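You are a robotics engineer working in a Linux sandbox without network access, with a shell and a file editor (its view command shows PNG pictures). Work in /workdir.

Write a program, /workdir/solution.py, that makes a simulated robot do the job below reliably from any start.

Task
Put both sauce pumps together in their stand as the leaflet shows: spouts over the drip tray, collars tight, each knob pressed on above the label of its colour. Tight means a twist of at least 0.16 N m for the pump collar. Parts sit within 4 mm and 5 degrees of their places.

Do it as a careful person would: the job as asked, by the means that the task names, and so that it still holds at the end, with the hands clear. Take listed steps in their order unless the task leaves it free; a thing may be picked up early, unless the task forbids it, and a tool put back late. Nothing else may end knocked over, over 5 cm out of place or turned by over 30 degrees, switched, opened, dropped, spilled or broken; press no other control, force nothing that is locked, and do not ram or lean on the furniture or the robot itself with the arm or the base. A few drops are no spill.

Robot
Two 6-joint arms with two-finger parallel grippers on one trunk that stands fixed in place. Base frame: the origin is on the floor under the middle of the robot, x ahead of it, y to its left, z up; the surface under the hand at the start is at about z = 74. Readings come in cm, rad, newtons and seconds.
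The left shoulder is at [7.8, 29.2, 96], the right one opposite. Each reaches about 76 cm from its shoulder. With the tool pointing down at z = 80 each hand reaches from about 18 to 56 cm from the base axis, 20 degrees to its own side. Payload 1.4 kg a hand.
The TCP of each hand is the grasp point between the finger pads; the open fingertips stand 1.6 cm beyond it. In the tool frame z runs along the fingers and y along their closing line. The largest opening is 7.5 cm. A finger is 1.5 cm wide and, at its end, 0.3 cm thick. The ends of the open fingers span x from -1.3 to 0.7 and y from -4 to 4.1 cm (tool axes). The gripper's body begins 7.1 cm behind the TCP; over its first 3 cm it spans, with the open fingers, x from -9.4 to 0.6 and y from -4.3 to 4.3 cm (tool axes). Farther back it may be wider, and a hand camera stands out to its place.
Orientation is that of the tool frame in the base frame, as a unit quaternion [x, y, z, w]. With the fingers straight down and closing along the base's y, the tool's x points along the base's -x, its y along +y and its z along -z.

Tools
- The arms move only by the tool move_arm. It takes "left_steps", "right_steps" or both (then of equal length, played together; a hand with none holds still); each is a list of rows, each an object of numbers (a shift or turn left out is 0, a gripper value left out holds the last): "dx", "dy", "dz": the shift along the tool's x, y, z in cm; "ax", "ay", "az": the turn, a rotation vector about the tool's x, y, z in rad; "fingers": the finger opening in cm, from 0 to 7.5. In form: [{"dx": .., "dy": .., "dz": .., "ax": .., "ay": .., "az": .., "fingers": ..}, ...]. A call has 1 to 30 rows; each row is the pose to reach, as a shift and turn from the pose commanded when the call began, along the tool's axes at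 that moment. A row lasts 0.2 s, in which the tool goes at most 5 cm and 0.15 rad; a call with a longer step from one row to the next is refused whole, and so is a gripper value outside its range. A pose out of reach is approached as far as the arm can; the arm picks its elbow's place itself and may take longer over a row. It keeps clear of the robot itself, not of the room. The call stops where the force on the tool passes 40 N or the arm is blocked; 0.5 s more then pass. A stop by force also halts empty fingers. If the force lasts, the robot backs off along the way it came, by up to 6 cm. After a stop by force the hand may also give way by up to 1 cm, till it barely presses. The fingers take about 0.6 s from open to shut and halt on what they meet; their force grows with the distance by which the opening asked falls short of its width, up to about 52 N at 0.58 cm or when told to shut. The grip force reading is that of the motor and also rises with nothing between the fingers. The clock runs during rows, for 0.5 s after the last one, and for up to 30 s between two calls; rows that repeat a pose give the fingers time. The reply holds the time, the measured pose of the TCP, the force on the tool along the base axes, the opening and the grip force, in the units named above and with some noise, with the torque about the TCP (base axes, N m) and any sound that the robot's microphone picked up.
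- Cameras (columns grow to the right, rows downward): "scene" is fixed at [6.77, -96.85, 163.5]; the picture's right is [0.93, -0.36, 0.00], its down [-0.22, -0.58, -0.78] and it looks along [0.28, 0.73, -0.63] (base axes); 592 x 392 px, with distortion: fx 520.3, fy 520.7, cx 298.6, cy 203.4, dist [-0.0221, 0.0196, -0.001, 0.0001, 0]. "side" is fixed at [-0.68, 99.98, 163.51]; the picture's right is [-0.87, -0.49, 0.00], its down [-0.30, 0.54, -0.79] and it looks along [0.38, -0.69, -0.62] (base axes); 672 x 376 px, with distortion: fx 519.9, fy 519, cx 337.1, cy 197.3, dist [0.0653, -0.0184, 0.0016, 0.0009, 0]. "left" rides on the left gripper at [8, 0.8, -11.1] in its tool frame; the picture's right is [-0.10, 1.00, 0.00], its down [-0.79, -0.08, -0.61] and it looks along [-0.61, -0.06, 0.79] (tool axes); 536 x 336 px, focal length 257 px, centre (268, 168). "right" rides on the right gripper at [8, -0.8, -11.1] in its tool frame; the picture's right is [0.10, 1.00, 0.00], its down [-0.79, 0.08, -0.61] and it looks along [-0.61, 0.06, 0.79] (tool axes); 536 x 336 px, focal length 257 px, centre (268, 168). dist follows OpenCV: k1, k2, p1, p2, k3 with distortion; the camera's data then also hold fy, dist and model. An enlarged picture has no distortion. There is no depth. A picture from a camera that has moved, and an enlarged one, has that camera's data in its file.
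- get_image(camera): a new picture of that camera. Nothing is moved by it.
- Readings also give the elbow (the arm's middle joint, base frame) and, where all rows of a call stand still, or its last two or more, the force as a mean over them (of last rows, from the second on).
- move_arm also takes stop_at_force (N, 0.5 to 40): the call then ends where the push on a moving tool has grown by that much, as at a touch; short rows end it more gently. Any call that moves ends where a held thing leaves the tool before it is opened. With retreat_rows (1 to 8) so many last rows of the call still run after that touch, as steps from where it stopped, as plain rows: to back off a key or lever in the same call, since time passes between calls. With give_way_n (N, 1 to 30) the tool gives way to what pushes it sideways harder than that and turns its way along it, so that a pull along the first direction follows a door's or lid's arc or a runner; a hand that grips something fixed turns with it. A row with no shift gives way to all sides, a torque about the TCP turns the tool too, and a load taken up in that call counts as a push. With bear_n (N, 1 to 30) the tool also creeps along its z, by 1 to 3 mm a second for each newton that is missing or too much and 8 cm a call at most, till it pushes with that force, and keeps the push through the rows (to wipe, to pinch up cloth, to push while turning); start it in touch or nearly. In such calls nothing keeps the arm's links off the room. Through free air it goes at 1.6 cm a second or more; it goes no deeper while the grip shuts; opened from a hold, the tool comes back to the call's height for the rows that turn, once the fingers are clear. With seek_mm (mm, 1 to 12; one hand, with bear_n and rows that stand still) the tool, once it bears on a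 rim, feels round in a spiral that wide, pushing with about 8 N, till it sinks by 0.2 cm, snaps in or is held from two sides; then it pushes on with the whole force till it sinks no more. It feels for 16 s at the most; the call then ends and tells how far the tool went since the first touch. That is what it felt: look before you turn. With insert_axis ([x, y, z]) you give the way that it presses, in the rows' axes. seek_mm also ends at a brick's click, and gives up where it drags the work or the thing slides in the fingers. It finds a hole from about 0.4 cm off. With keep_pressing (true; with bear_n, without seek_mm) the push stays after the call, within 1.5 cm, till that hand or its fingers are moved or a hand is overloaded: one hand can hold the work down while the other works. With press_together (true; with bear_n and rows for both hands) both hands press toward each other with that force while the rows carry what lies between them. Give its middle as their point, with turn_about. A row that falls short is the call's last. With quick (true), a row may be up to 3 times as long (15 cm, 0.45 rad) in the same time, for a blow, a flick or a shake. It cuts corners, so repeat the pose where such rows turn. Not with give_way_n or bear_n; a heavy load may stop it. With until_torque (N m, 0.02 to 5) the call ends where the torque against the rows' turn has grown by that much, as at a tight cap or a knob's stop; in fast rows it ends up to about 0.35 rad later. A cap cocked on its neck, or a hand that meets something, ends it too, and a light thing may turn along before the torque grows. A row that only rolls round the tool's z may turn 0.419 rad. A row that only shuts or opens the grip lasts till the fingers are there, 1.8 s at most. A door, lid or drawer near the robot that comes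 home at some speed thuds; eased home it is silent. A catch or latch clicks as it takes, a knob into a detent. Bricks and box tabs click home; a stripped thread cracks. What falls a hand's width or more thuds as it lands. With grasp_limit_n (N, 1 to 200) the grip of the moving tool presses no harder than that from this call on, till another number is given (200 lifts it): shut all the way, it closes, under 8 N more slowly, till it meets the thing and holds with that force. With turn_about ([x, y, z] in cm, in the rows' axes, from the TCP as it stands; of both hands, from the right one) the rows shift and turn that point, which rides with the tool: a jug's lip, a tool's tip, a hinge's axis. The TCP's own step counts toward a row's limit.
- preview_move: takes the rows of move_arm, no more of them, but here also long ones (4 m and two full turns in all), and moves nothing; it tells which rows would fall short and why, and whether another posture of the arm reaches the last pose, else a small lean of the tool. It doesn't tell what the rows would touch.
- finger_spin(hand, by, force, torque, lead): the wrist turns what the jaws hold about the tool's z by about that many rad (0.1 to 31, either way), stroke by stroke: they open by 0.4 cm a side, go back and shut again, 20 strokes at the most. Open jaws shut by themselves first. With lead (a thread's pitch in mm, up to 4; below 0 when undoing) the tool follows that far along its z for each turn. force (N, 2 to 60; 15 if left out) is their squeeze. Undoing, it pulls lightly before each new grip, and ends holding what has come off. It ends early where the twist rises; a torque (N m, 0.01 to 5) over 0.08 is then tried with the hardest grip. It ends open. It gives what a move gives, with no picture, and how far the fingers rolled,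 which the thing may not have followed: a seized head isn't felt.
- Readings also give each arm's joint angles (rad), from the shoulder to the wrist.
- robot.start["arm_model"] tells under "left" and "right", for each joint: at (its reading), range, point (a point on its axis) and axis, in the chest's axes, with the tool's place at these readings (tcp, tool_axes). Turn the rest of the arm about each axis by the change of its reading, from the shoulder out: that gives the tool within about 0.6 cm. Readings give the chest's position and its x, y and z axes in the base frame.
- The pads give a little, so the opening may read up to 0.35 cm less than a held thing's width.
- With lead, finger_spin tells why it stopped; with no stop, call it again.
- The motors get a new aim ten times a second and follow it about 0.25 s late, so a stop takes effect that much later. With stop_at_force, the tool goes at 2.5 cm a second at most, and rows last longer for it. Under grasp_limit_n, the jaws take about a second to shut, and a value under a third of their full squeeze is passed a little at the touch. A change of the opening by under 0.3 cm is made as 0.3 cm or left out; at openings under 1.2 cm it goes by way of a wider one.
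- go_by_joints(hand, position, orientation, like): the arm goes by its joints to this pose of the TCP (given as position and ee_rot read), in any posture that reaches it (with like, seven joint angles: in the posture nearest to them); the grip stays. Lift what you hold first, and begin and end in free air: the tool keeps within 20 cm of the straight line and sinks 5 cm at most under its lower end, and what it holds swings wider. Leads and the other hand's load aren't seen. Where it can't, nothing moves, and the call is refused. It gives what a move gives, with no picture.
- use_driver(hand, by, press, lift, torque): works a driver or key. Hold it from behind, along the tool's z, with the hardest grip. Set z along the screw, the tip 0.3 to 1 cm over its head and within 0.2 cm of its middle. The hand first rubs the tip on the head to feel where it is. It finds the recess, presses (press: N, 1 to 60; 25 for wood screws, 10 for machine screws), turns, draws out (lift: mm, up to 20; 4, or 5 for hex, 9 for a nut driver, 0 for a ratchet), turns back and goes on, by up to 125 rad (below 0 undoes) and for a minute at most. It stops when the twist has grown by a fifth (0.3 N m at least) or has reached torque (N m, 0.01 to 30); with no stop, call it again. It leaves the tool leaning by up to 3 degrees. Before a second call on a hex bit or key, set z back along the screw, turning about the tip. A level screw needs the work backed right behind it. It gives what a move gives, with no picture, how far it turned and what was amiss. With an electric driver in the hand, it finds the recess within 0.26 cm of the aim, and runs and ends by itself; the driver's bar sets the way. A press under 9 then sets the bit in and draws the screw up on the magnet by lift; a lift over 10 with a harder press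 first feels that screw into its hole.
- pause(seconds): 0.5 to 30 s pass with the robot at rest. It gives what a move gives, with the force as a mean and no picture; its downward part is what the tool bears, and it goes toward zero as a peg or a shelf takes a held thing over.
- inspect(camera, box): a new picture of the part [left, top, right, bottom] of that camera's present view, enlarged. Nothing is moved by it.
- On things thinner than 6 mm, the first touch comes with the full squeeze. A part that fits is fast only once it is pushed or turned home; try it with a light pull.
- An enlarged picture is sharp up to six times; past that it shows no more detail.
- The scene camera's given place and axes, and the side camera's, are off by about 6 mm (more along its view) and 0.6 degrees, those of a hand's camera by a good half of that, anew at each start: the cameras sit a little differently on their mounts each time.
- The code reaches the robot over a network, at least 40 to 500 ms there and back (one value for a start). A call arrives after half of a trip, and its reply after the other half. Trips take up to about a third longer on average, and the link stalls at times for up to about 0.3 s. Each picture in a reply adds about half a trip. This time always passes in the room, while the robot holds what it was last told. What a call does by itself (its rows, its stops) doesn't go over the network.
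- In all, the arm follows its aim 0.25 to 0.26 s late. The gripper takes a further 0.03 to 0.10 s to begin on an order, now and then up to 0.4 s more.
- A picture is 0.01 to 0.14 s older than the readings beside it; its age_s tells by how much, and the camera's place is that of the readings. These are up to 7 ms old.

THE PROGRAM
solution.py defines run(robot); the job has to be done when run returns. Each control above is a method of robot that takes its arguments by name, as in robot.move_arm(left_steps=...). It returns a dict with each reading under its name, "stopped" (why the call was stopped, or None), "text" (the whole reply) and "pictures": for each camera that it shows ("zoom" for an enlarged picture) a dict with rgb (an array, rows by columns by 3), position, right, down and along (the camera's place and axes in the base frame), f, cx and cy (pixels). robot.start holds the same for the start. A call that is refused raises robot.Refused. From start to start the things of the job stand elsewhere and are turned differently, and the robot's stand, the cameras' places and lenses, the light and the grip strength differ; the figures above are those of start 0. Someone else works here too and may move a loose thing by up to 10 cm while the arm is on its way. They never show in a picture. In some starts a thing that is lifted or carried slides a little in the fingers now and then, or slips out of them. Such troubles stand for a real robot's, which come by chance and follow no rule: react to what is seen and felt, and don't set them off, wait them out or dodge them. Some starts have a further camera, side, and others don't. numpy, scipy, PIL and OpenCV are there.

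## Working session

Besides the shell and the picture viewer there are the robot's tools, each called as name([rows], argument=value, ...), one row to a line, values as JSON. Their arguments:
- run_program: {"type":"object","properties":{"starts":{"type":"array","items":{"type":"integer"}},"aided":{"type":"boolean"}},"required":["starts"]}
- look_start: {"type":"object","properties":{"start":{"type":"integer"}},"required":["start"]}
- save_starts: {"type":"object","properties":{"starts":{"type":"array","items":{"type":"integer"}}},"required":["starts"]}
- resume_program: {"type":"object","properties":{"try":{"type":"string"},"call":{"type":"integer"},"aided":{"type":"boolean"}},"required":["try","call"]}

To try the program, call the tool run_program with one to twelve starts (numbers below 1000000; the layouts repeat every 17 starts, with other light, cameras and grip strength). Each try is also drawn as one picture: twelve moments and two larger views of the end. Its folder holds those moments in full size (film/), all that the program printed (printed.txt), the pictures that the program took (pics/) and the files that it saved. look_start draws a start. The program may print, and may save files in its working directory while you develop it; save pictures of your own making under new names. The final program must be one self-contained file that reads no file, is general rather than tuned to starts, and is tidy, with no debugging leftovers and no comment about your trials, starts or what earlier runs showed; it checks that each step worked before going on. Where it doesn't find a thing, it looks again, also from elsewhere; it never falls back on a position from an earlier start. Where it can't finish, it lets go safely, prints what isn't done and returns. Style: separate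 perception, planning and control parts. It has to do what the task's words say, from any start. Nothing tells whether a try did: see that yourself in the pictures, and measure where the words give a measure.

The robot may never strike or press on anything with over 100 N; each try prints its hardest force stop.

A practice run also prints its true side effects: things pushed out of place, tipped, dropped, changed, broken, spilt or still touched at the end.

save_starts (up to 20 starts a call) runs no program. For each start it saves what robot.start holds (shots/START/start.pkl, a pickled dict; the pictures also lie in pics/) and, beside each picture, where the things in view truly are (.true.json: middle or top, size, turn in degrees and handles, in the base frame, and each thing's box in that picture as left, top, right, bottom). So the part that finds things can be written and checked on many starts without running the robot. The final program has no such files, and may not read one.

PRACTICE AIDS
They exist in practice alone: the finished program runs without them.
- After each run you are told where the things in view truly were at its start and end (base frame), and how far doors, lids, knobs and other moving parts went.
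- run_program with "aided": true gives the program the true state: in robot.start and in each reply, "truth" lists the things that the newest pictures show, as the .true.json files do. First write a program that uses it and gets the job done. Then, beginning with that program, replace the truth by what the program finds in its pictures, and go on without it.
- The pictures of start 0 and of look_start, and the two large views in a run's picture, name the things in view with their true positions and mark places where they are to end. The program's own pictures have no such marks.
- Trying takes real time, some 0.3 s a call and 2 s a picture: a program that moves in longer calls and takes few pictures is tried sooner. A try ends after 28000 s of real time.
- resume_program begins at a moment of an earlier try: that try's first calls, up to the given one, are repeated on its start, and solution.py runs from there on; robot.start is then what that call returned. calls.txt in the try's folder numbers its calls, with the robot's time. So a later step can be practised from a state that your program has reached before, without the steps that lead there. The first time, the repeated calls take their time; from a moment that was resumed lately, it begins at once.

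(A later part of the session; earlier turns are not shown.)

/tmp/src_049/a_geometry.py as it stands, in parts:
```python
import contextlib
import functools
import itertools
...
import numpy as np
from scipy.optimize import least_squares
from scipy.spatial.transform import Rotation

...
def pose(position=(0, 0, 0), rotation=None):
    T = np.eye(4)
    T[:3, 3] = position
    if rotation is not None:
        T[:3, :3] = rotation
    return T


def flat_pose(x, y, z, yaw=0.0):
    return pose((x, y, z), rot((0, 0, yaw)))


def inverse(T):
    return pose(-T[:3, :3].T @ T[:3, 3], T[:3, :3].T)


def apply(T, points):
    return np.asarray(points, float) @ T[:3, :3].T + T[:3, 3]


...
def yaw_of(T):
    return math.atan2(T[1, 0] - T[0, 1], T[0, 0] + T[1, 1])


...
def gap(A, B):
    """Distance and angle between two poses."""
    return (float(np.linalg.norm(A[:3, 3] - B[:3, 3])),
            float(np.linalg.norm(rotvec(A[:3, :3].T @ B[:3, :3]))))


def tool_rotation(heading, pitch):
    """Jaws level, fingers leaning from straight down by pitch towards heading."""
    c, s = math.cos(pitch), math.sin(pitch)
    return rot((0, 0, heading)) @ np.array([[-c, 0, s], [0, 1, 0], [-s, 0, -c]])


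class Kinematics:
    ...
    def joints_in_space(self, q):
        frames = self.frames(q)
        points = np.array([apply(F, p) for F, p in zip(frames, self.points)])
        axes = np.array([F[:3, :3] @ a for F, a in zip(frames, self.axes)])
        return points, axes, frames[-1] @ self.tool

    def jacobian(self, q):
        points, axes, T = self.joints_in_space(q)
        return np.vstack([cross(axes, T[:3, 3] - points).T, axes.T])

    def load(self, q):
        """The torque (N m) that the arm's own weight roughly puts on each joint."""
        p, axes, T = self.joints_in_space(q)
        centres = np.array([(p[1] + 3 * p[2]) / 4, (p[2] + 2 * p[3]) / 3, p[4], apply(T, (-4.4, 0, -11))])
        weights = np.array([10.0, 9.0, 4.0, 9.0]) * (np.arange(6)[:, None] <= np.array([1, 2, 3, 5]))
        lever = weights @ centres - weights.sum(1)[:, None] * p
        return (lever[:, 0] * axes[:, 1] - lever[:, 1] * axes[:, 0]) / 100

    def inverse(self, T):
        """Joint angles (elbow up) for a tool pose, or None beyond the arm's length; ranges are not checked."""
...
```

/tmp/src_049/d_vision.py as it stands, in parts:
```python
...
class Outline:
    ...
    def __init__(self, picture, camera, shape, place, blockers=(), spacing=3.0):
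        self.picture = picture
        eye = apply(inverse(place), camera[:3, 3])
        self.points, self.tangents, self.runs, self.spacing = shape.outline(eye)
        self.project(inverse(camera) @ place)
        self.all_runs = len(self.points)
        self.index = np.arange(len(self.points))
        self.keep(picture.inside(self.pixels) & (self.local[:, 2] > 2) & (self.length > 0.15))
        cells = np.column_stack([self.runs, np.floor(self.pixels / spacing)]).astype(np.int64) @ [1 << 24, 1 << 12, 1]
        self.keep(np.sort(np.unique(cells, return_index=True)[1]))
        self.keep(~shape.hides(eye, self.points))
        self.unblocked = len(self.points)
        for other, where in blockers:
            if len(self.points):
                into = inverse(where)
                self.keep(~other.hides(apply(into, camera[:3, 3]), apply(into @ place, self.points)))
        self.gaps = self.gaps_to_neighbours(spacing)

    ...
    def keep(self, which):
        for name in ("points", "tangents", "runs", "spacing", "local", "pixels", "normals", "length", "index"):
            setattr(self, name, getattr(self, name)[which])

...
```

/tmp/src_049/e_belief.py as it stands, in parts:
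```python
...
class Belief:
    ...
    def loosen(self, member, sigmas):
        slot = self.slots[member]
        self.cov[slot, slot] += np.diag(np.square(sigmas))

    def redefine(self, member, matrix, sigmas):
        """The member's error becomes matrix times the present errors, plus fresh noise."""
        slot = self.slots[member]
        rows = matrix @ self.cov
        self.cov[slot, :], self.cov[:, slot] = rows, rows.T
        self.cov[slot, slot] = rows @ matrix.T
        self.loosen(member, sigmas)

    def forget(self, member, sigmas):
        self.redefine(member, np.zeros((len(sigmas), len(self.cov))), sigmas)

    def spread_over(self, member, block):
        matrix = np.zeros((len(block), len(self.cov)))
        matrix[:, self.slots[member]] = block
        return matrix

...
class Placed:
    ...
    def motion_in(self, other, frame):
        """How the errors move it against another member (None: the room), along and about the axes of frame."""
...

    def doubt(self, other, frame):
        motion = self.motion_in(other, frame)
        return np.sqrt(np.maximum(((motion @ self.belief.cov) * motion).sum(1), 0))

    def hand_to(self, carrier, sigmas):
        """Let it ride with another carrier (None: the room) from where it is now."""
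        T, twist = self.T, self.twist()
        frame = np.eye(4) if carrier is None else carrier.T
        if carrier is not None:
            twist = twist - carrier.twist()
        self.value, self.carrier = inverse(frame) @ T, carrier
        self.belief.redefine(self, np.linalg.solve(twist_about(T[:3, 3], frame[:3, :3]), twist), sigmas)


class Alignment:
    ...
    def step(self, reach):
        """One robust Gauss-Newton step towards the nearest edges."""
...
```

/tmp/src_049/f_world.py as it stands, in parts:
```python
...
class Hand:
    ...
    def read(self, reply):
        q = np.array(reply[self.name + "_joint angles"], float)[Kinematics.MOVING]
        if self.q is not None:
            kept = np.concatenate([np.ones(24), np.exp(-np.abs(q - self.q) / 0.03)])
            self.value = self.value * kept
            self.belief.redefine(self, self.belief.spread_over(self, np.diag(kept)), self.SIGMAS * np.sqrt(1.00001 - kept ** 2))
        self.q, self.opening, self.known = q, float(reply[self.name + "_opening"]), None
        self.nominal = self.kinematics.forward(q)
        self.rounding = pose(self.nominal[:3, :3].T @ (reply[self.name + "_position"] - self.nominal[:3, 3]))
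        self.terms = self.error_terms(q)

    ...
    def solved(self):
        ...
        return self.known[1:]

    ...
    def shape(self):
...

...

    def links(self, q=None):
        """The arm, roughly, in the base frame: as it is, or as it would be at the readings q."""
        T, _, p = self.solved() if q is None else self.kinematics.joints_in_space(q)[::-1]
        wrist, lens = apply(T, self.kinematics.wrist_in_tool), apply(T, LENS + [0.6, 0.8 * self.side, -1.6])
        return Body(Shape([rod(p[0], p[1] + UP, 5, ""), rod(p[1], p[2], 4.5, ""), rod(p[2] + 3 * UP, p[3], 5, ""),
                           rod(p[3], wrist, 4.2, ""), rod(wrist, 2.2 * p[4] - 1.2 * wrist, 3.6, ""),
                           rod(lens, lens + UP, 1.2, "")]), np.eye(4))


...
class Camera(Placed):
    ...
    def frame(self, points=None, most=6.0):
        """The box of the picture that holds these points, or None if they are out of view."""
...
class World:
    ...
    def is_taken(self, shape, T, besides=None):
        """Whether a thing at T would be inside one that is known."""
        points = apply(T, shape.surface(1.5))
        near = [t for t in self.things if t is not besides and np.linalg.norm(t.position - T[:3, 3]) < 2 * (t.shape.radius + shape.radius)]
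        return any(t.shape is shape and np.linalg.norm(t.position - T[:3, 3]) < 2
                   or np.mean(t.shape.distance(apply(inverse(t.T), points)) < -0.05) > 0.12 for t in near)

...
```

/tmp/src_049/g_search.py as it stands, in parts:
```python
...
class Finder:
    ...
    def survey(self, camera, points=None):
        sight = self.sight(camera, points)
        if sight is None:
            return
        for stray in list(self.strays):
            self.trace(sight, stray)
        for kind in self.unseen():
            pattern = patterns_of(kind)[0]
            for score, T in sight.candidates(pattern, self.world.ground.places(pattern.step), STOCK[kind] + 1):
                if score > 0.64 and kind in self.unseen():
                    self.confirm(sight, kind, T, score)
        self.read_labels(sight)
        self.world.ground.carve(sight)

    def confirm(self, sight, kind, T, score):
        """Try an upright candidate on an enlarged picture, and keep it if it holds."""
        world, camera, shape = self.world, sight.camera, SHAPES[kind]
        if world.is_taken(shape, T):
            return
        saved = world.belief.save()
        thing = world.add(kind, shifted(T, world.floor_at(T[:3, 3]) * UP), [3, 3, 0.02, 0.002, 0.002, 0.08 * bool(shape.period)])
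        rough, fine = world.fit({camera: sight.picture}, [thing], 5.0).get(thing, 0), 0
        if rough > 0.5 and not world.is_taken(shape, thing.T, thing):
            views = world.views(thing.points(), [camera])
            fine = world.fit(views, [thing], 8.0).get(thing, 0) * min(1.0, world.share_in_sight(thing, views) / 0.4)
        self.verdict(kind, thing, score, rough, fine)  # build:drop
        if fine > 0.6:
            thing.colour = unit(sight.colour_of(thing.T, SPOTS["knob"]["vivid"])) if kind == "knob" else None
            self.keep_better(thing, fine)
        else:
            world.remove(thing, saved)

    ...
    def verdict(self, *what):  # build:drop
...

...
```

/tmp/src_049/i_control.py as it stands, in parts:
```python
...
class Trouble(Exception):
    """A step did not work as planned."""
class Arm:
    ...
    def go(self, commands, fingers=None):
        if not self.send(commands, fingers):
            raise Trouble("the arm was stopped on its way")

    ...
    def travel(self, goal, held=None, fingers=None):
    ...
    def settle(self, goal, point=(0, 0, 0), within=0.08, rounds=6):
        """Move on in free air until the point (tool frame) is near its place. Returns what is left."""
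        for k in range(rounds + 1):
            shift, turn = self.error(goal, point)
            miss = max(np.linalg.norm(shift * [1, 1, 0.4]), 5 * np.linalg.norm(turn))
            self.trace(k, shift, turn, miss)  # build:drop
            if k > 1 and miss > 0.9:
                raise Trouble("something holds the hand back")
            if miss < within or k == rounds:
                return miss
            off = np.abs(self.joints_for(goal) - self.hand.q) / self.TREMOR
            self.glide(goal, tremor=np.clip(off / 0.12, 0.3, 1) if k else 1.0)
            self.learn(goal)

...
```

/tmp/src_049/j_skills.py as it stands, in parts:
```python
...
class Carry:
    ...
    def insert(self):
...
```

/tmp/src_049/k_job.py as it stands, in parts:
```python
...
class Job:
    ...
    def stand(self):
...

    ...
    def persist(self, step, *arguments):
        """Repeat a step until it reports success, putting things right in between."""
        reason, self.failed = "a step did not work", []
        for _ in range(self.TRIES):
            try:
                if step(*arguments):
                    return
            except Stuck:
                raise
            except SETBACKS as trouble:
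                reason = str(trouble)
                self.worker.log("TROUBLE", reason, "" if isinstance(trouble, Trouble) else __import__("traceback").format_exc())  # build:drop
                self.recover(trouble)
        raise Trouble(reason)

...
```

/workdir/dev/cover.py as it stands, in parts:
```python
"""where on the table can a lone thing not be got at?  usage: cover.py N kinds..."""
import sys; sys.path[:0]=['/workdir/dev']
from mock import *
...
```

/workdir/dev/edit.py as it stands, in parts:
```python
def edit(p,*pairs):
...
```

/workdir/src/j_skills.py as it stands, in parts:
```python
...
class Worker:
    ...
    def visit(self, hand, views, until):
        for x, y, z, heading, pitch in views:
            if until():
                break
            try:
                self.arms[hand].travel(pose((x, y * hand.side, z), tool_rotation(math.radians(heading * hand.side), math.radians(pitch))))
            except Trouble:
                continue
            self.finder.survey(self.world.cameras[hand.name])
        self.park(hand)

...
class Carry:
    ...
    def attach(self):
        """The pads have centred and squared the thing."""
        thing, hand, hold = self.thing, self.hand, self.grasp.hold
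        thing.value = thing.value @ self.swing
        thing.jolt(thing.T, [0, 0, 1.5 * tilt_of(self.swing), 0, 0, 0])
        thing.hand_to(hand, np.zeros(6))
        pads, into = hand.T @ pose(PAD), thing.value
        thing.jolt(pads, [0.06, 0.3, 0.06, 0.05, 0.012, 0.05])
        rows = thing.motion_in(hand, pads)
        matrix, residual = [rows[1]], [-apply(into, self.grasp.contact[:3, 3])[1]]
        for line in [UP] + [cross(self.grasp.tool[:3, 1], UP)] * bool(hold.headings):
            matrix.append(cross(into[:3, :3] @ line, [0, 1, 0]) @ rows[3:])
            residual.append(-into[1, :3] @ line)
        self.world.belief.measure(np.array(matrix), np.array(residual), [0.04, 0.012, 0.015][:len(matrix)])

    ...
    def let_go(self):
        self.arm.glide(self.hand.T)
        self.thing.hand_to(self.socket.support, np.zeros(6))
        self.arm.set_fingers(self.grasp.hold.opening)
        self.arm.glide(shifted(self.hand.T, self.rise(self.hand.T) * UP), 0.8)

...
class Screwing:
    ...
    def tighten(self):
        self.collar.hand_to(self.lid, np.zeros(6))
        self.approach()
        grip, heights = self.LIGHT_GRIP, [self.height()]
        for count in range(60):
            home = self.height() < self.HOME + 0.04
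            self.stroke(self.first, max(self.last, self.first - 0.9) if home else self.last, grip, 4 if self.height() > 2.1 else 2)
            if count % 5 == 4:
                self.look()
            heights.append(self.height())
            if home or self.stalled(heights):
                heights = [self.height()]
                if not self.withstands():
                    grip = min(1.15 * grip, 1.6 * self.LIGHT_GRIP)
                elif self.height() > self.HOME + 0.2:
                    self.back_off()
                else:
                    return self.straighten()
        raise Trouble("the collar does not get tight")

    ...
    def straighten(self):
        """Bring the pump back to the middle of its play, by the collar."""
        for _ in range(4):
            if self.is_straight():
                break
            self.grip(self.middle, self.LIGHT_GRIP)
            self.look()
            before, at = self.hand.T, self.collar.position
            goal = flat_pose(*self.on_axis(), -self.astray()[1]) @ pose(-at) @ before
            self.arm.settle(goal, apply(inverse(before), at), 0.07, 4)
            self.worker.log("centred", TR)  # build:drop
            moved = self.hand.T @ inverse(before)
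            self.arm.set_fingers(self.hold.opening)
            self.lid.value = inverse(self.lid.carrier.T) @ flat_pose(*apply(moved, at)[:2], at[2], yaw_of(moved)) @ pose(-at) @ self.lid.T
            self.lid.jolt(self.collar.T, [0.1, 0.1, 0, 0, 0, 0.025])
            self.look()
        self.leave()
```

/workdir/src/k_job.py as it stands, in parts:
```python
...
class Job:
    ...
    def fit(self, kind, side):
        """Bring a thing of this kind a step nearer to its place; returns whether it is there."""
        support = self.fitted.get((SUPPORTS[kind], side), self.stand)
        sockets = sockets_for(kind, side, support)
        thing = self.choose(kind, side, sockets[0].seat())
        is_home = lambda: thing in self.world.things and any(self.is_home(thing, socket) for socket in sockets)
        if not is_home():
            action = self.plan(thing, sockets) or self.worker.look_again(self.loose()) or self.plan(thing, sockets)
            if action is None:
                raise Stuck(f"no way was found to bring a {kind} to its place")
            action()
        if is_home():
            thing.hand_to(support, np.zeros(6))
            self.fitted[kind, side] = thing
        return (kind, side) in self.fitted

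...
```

```bash
cd /workdir; cat > /tmp/e1.py <<'E'
import sys; sys.path.insert(0,'/workdir/dev')
from edit import edit
edit('src/a_geometry.py',
 ('import contextlib\n','''"""Puts two sauce pumps together in their stand.

Perception fits models of the parts to the edges in all cameras' pictures, and keeps one joint estimate of the things,
the cameras and the arms' own errors. Planning picks grasps, stops on the table and paths over a height map.
Control drives the soft joints to true poses and forces. The skills and the job put these together and check each step.
"""

import contextlib
'''),
 ('from scipy.optimize import least_squares\n',''),
 (('    def jacobian(self, q):','    def load(self, q):'),''))
edit('src/d_vision.py',
 ('        self.all_runs = len(self.points)\n        self.index = np.arange(len(self.points))\n',''),
 (', "length", "index"):',', "length"):'))
edit('src/e_belief.py',
 ('''    def redefine(self, member, matrix, sigmas):
        """The member's error becomes matrix times the present errors, plus fresh noise."""''','''    def redefine(self, member, matrix):
        """The member's error becomes matrix times the present errors."""'''),
 ('''        self.cov[slot, slot] = rows @ matrix.T
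        self.loosen(member, sigmas)
''','''        self.cov[slot, slot] = rows @ matrix.T
'''),
 (('    def forget(self, member, sigmas):','    def spread_over('),''),
 ('''    def doubt(self, other, frame):
        motion = self.motion_in(other, frame)
        return np.sqrt(np.maximum(((motion @ self.belief.cov) * motion).sum(1), 0))
''','''    def doubt(self, other, frame):  # build:drop
        motion = self.motion_in(other, frame)  # build:drop
        return np.sqrt(np.maximum(((motion @ self.belief.cov) * motion).sum(1), 0))  # build:drop
'''),
 ('def hand_to(self, carrier, sigmas):','def hand_to(self, carrier):'),
 ('frame[:3, :3]), twist), sigmas)','frame[:3, :3]), twist))'))
edit('src/f_world.py',
 ('''            self.belief.redefine(self, self.belief.spread_over(self, np.diag(kept)), self.SIGMAS * np.sqrt(1.00001 - kept ** 2))
''','''            self.belief.redefine(self, self.belief.spread_over(self, np.diag(kept)))
            self.belief.loosen(self, self.SIGMAS * np.sqrt(1.00001 - kept ** 2))
'''),
 ('''    def links(self, q=None):
        """The arm, roughly, in the base frame: as it is, or as it would be at the readings q."""
        T, _, p = self.solved() if q is None else self.kinematics.joints_in_space(q)[::-1]
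''','''    def links(self):
        """The arm, roughly, in the base frame."""
        T, _, p = self.solved()
'''),
 ('near = [t for t in self.things if t is not besides and np.linalg.norm(t.position - T[:3, 3]) < 2 * (t.shape.radius + shape.radius)]',
  'near = [t for t in self.things if t is not besides and gap(t.T, T)[0] < 2 * (t.shape.radius + shape.radius)]'),
 ('t.shape is shape and np.linalg.norm(t.position - T[:3, 3]) < 2\n','t.shape is shape and gap(t.T, T)[0] < 2\n'))
edit('src/g_search.py',
 ('self.confirm(sight, kind, T, score)','self.confirm(sight, kind, T)'),
 ('def confirm(self, sight, kind, T, score):','def confirm(self, sight, kind, T):'),
 ('self.verdict(kind, thing, score, rough, fine)','self.verdict(kind, thing, 0.0, rough, fine)'))
edit('src/j_skills.py',
 ('thing.hand_to(hand, np.zeros(6))','thing.hand_to(hand)'),
 ('self.thing.hand_to(self.socket.support, np.zeros(6))','self.thing.hand_to(self.socket.support)'),
 ('self.collar.hand_to(self.lid, np.zeros(6))','self.collar.hand_to(self.lid)'),
 ('''            try:
                self.arms[hand].travel(pose((x, y * hand.side, z), tool_rotation(math.radians(heading * hand.side), math.radians(pitch))))
''','''            rotation = tool_rotation(math.radians(heading * hand.side), math.radians(pitch))
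            try:
                self.arms[hand].travel(pose((x, y * hand.side, z), rotation))
'''),
 ('''            self.lid.value = inverse(self.lid.carrier.T) @ flat_pose(*apply(moved, at)[:2], at[2], yaw_of(moved)) @ pose(-at) @ self.lid.T
''','''            dragged = flat_pose(*apply(moved, at)[:2], at[2], yaw_of(moved)) @ pose(-at) @ self.lid.T
            self.lid.value = inverse(self.lid.carrier.T) @ dragged
'''))
edit('src/k_job.py',('thing.hand_to(support, np.zeros(6))','thing.hand_to(support)'))
edit('src/i_control.py',
 ('''is near its place. Returns what is left."""''','''is near its place."""'''),
 ('                return miss\n','                return\n'))
E
python3 /tmp/e1.py; grep -n "= .*\.settle(\|if .*\.settle(\|redefine(" src/*.py | cut -c1-140; python3 dev/build.py; python3 dev/unused.py; grep -n "world.ground = \|self.ground\|ground =" src/*.py | cut -c1-150
```

```text
src/e_belief.py:42:    def redefine(self, member, matrix):
src/e_belief.py:119:        self.belief.redefine(self, np.linalg.solve(twist_about(T[:3, 3], frame[:3, :3]), twist))
src/f_world.py:32:            self.belief.redefine(self, self.belief.spread_over(self, np.diag(kept)))
2904 lines
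unused: []
long lines []
['            print(f"The hands could not be drawn back: {further}.")', '        print(f"Stopped: {trouble}. Not done: {\', \'.join(self.open_steps) or \'the last check\'}.")', '        print("Both pumps are put together.")']
src/f_world.py:145:        self.things, self.ground = [], None
src/g_search.py:227:        self.strays, self.merits, world.ground = {}, {}, Ground()
```

run_program(starts=[147,148,149,150], aided=false)

```text
start 147: the program ran to its end; ended at 2106 s after 1045 calls; force stops 0; side effects: none; picture: runs/050_start147/film.png
truly, at the start (base frame, cm): sauce jar middle [63.9, 9.0, 78.0], turned 80.0 degrees; pump lid middle [59.0, 20.7, 76.8], turned -90.0 degrees; pump barrel middle [51.9, 8.1, 79.0], turned -91.0 degrees; pump plunger middle [45.5, 21.2, 81.1], turned -90.0 degrees; sauce jar middle [63.4, -27.3, 78.0], turned 47.0 degrees; pump lid middle [57.0, -45.5, 76.8], turned 53.0 degrees; pump barrel middle [37.7, 21.8, 79.0], turned 63.0 degrees; pump plunger middle [45.5, 10.2, 81.1], turned -90.0 degrees; drip tray middle [36.7, -13.4, 74.9], turned 94.0 degrees; pump collar middle [33.1, -30.7, 75.4], turned 116.0 degrees; red pump knob middle [47.8, -30.3, 75.5], turned -119.0 degrees; pump collar middle [43.4, -40.7, 75.4], turned 128.0 degrees; yellow pump knob middle [45.6, -11.3, 75.5], turned 71.0 degrees; herb dip pot middle [54.5, 37.5, 75.1], turned -80.0 degrees
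truly, at the end (base frame, cm): sauce jar middle [61.4, -3.2, 78.4], turned 88.0 degrees; pump lid middle [59.5, -3.2, 84.5], turned -90.0 degrees; pump barrel middle [62.6, -13.8, 80.6], turned -148.0 degrees; pump plunger middle [62.7, -3.2, 82.9], turned -109.0 degrees; sauce jar middle [61.5, -13.8, 78.4], turned 88.0 degrees; pump lid middle [59.6, -13.8, 84.5], turned -90.0 degrees; pump barrel middle [62.6, -3.3, 80.6], turned 17.0 degrees; pump plunger middle [62.6, -13.7, 82.9], turned -133.0 degrees; drip tray middle [52.7, -8.6, 75.3], turned 90.0 degrees; pump collar middle [62.6, -3.2, 84.8], turned 75.0 degrees; red pump knob middle [62.7, -3.2, 89.9], turned -90.0 degrees; pump collar middle [62.7, -13.8, 84.8], turned 167.0 degrees; yellow pump knob middle [62.6, -13.7, 89.9], turned 52.0 degrees; herb dip pot middle [54.5, 37.5, 75.1], turned -80.0 degrees; pizza box lid flap middle [51.5, 48.9, 74.1], turned to 0.0 degrees (shut 90.0, open 0.0); pizza box right lid wing middle [40.9, 59.7, 74.1], turned to 0.0 degrees (shut 90.0, open 0.0)
truly, parts that move: pizza box lid flap turns from 90 (shut) to 0 (open) degrees: 0 at the start, 0 to 0 on the way, 0 at the end; pizza box right lid wing turns from 90 (shut) to 0 (open) degrees: 0 at the start, 0 to 0 on the way, 0 at the end
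Both pumps are put together.

start 148: the program ran to its end; ended at 2098 s after 981 calls; force stops 0; side effects: none; picture: runs/050_start148/film.png
truly, at the start (base frame, cm): sauce jar middle [67.3, 12.8, 78.0], turned -106.0 degrees; pump lid middle [67.4, 29.0, 76.8], turned -71.0 degrees; pump barrel middle [54.0, 12.9, 79.0], turned -15.0 degrees; pump plunger middle [45.5, 26.2, 81.1], turned -90.0 degrees; sauce jar middle [68.6, -22.3, 78.0], turned 178.0 degrees; pump lid middle [61.9, -36.0, 76.8], turned -94.0 degrees; pump barrel middle [37.9, 23.0, 79.0], turned 103.0 degrees; pump plunger middle [45.5, 15.2, 81.1], turned -90.0 degrees; drip tray middle [41.1, -10.9, 74.9], turned 89.0 degrees; pump collar middle [56.3, -24.0, 75.4], turned -158.0 degrees; red pump knob middle [36.2, -34.8, 75.5], turned 135.0 degrees; pump collar middle [46.0, -26.8, 75.4], turned 23.0 degrees; yellow pump knob middle [47.3, -35.8, 75.5], turned -103.0 degrees; herb dip pot middle [54.5, 42.5, 75.1], turned -80.0 degrees
truly, at the end (base frame, cm): sauce jar middle [61.5, 1.8, 78.4], turned -92.0 degrees; pump lid middle [59.6, 1.8, 84.5], turned -90.0 degrees; pump barrel middle [62.6, -8.8, 80.6], turned -46.0 degrees; pump plunger middle [62.7, 1.9, 82.9], turned -106.0 degrees; sauce jar middle [61.4, -8.8, 78.4], turned -91.0 degrees; pump lid middle [59.5, -8.7, 84.5], turned -90.0 degrees; pump barrel middle [62.7, 1.8, 80.6], turned 54.0 degrees; pump plunger middle [62.5, -8.8, 82.9], turned -121.0 degrees; drip tray middle [52.6, -3.4, 75.3], turned 90.0 degrees; pump collar middle [62.7, 1.8, 84.8], turned -140.0 degrees; red pump knob middle [62.7, 1.9, 89.9], turned 114.0 degrees; pump collar middle [62.6, -8.7, 84.8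], turned 43.0 degrees; yellow pump knob middle [62.5, -8.8, 89.9], turned -73.0 degrees; herb dip pot middle [54.5, 42.5, 75.1], turned -80.0 degrees; pizza box lid flap middle [51.5, 53.9, 74.1], turned to 0.0 degrees (shut 90.0, open 0.0); pizza box right lid wing middle [40.9, 64.7, 74.1], turned to 0.0 degrees (shut 90.0, open 0.0)
truly, parts that move: pizza box lid flap turns from 90 (shut) to 0 (open) degrees: 0 at the start, 0 to 0 on the way, 0 at the end; pizza box right lid wing turns from 90 (shut) to 0 (open) degrees: 0 at the start, 0 to 0 on the way, 0 at the end
Both pumps are put together.

start 149: the program ran to its end; ended at 1767 s after 997 calls; force stops 0; side effects: none; picture: runs/050_start149/film.png
truly, at the start (base frame, cm): sauce jar middle [50.5, 28.2, 78.0], turned 3.0 degrees; pump lid middle [67.2, 34.3, 76.8], turned 19.0 degrees; pump barrel middle [36.6, 41.3, 79.0], turned 23.0 degrees; pump plunger middle [40.5, 36.2, 81.1], turned -90.0 degrees; sauce jar middle [58.3, -11.9, 78.0], turned -177.0 degrees; pump lid middle [57.7, -27.6, 76.8], turned -87.0 degrees; pump barrel middle [32.2, 20.9, 79.0], turned -38.0 degrees; pump plunger middle [40.5, 25.2, 81.1], turned -90.0 degrees; drip tray middle [37.2, 2.7, 74.9], turned 77.0 degrees; pump collar middle [35.9, -16.6, 75.4], turned 124.0 degrees; red pump knob middle [44.5, -20.6, 75.5], turned 88.0 degrees; pump collar middle [65.9, -2.1, 75.4], turned 90.0 degrees; yellow pump knob middle [31.1, -28.4, 75.5], turned 116.0 degrees; herb dip pot middle [49.5, 52.5, 75.1], turned -80.0 degrees
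truly, at the end (base frame, cm): sauce jar middle [56.5, 11.8, 78.4], turned 88.0 degrees; pump lid middle [54.7, 11.9, 84.5], turned -90.0 degrees; pump barrel middle [57.8, 11.9, 80.6], turned -19.0 degrees; pump plunger middle [57.8, 11.9, 82.9], turned -121.0 degrees; sauce jar middle [56.4, 1.2, 78.4], turned -92.0 degrees; pump lid middle [54.5, 1.3, 84.5], turned -90.0 degrees; pump barrel middle [57.7, 1.2, 80.6], turned 9.0 degrees; pump plunger middle [57.6, 1.2, 82.9], turned -106.0 degrees; drip tray middle [47.7, 6.4, 75.3], turned 90.0 degrees; pump collar middle [57.6, 1.3, 84.8], turned 164.0 degrees; red pump knob middle [57.8, 11.9, 89.9], turned 118.0 degrees; pump collar middle [57.8, 11.9, 84.8], turned 93.0 degrees; yellow pump knob middle [57.7, 1.2, 89.9], turned 76.0 degrees; herb dip pot middle [49.5, 52.5, 75.1], turned -80.0 degrees; pizza box lid flap middle [46.5, 63.9, 74.1], turned to 0.0 degrees (shut 90.0, open 0.0); chilli dip pot middle [60.5, 52.5, 75.1], turned -105.0 degrees
truly, parts that move: pizza box lid flap turns from 90 (shut) to 0 (open) degrees: 0 at the start, 0 to 0 on the way, 0 at the end
Both pumps are put together.

start 150: the program ran to its end; ended at 1934 s after 993 calls; force stops 0; side effects: none; picture: runs/050_start150/film.png
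truly, at the start (base frame, cm): sauce jar middle [60.9, 10.0, 78.0], turned -9.0 degrees; pump lid middle [64.7, 22.9, 76.8], turned -91.0 degrees; pump barrel middle [52.9, 24.7, 79.0], turned -43.0 degrees; pump plunger middle [45.5, 21.2, 81.1], turned -90.0 degrees; sauce jar middle [60.7, -25.7, 78.0], turned -87.0 degrees; pump lid middle [66.7, -42.7, 76.8], turned 3.0 degrees; pump barrel middle [51.2, 10.2, 79.0], turned 37.0 degrees; pump plunger middle [45.5, 10.2, 81.1], turned -90.0 degrees; drip tray middle [37.2, -5.6, 74.9], turned 71.0 degrees; pump collar middle [40.2, -20.4, 75.4], turned 24.0 degrees; red pump knob middle [47.8, -19.1, 75.5], turned 29.0 degrees; pump collar middle [46.0, -31.5, 75.4], turned -143.0 degrees; yellow pump knob middle [56.0, -41.7, 75.5], turned -106.0 degrees; pizza box right lid wing middle [40.9, 59.7, 74.1], turned to 0.0 degrees (shut 90.0, open 0.0); pizza box lid flap middle [51.5, 48.9, 74.1], turned to 0.0 degrees (shut 90.0, open 0.0); herb dip pot middle [54.5, 37.5, 75.1], turned -80.0 degrees
truly, at the end (base frame, cm): sauce jar middle [61.4, -3.2, 78.4], turned -92.0 degrees; pump lid middle [59.5, -3.3, 84.5], turned -90.0 degrees; pump barrel middle [62.6, -3.3, 80.6], turned -13.0 degrees; pump plunger middle [62.5, -3.3, 82.9], turned -104.0 degrees; sauce jar middle [61.4, -13.9, 78.4], turned -92.0 degrees; pump lid middle [59.5, -13.9, 84.5], turned -90.0 degrees; pump barrel middle [62.6, -13.8, 80.6], turned -29.0 degrees; pump plunger middle [62.6, -13.8, 82.9], turned -113.0 degrees; drip tray middle [52.4, -8.5, 75.3], turned 90.0 degrees; pump collar middle [62.6, -3.2, 84.8], turned 54.0 degrees; red pump knob middle [62.5, -3.3, 89.9], turned 48.0 degrees; pump collar middle [62.6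, -13.9, 84.8], turned -124.0 degrees; yellow pump knob middle [62.6, -13.8, 89.9], turned -79.0 degrees; herb dip pot middle [54.5, 37.5, 75.1], turned -80.0 degrees; pizza box lid flap middle [51.5, 48.9, 74.1], turned to 0.0 degrees (shut 90.0, open 0.0); pizza box right lid wing middle [40.9, 59.7, 74.1], turned to 0.0 degrees (shut 90.0, open 0.0)
truly, parts that move: pizza box right lid wing turns from 90 (shut) to 0 (open) degrees: 0 at the start, 0 to 0 on the way, 0 at the end; pizza box lid flap turns from 90 (shut) to 0 (open) degrees: 0 at the start, 0 to 0 on the way, 0 at the end
Both pumps are put together.
```

```bash
cd /workdir; cp solution.py dev/fallback_050.py; ls runs/050_start147; head -5 runs/050_start147/calls.txt | cut -c1-250; for d in runs/050_start* runs/049_start146; do echo $d; grep -ci "stopped\|left the tool" $d/calls.txt; grep -i "stopped\|left the tool\|thud\|refus" $d/calls.txt | cut -c1-200 | head -5; done; du -sh runs; df -h /workdir | tail -1
```

```text
calls.txt
film
film.png
pics
printed.txt
solution.py
1 0.2 s inspect
2 0.7 s inspect
3 4.9 s move_arm
4 8.5 s move_arm
5 8.7 s inspect
runs/050_start147
0
runs/050_start148
0
runs/050_start149
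0
runs/050_start150
0
runs/049_start146
0
11G	runs
/dev/vda        252G   14G   68G  17% /
```

```bash
cd /workdir; cat > /tmp/e2.py <<'E'
import sys; sys.path.insert(0,'/workdir/dev')
from edit import edit
edit('src/i_control.py',('raise Trouble("the arm was stopped on its way")','raise Trouble(self.reply["stopped"] or "the arm fell short of a pose")'))
edit('src/k_job.py',('''                reason = str(trouble)
''','''                reason = str(trouble)
                print(f"Setback: {reason}.")
'''))
E
python3 /tmp/e2.py; python3 dev/build.py; python3 dev/unused.py; python3 -c "import solution"
```

```text
2905 lines
unused: []
long lines []
['                print(f"Setback: {reason}.")', '            print(f"The hands could not be drawn back: {further}.")', '        print(f"Stopped: {trouble}. Not done: {\', \'.join(self.open_steps) or \'the last check\'}.")', '        print("Both pumps are put together.")']
```

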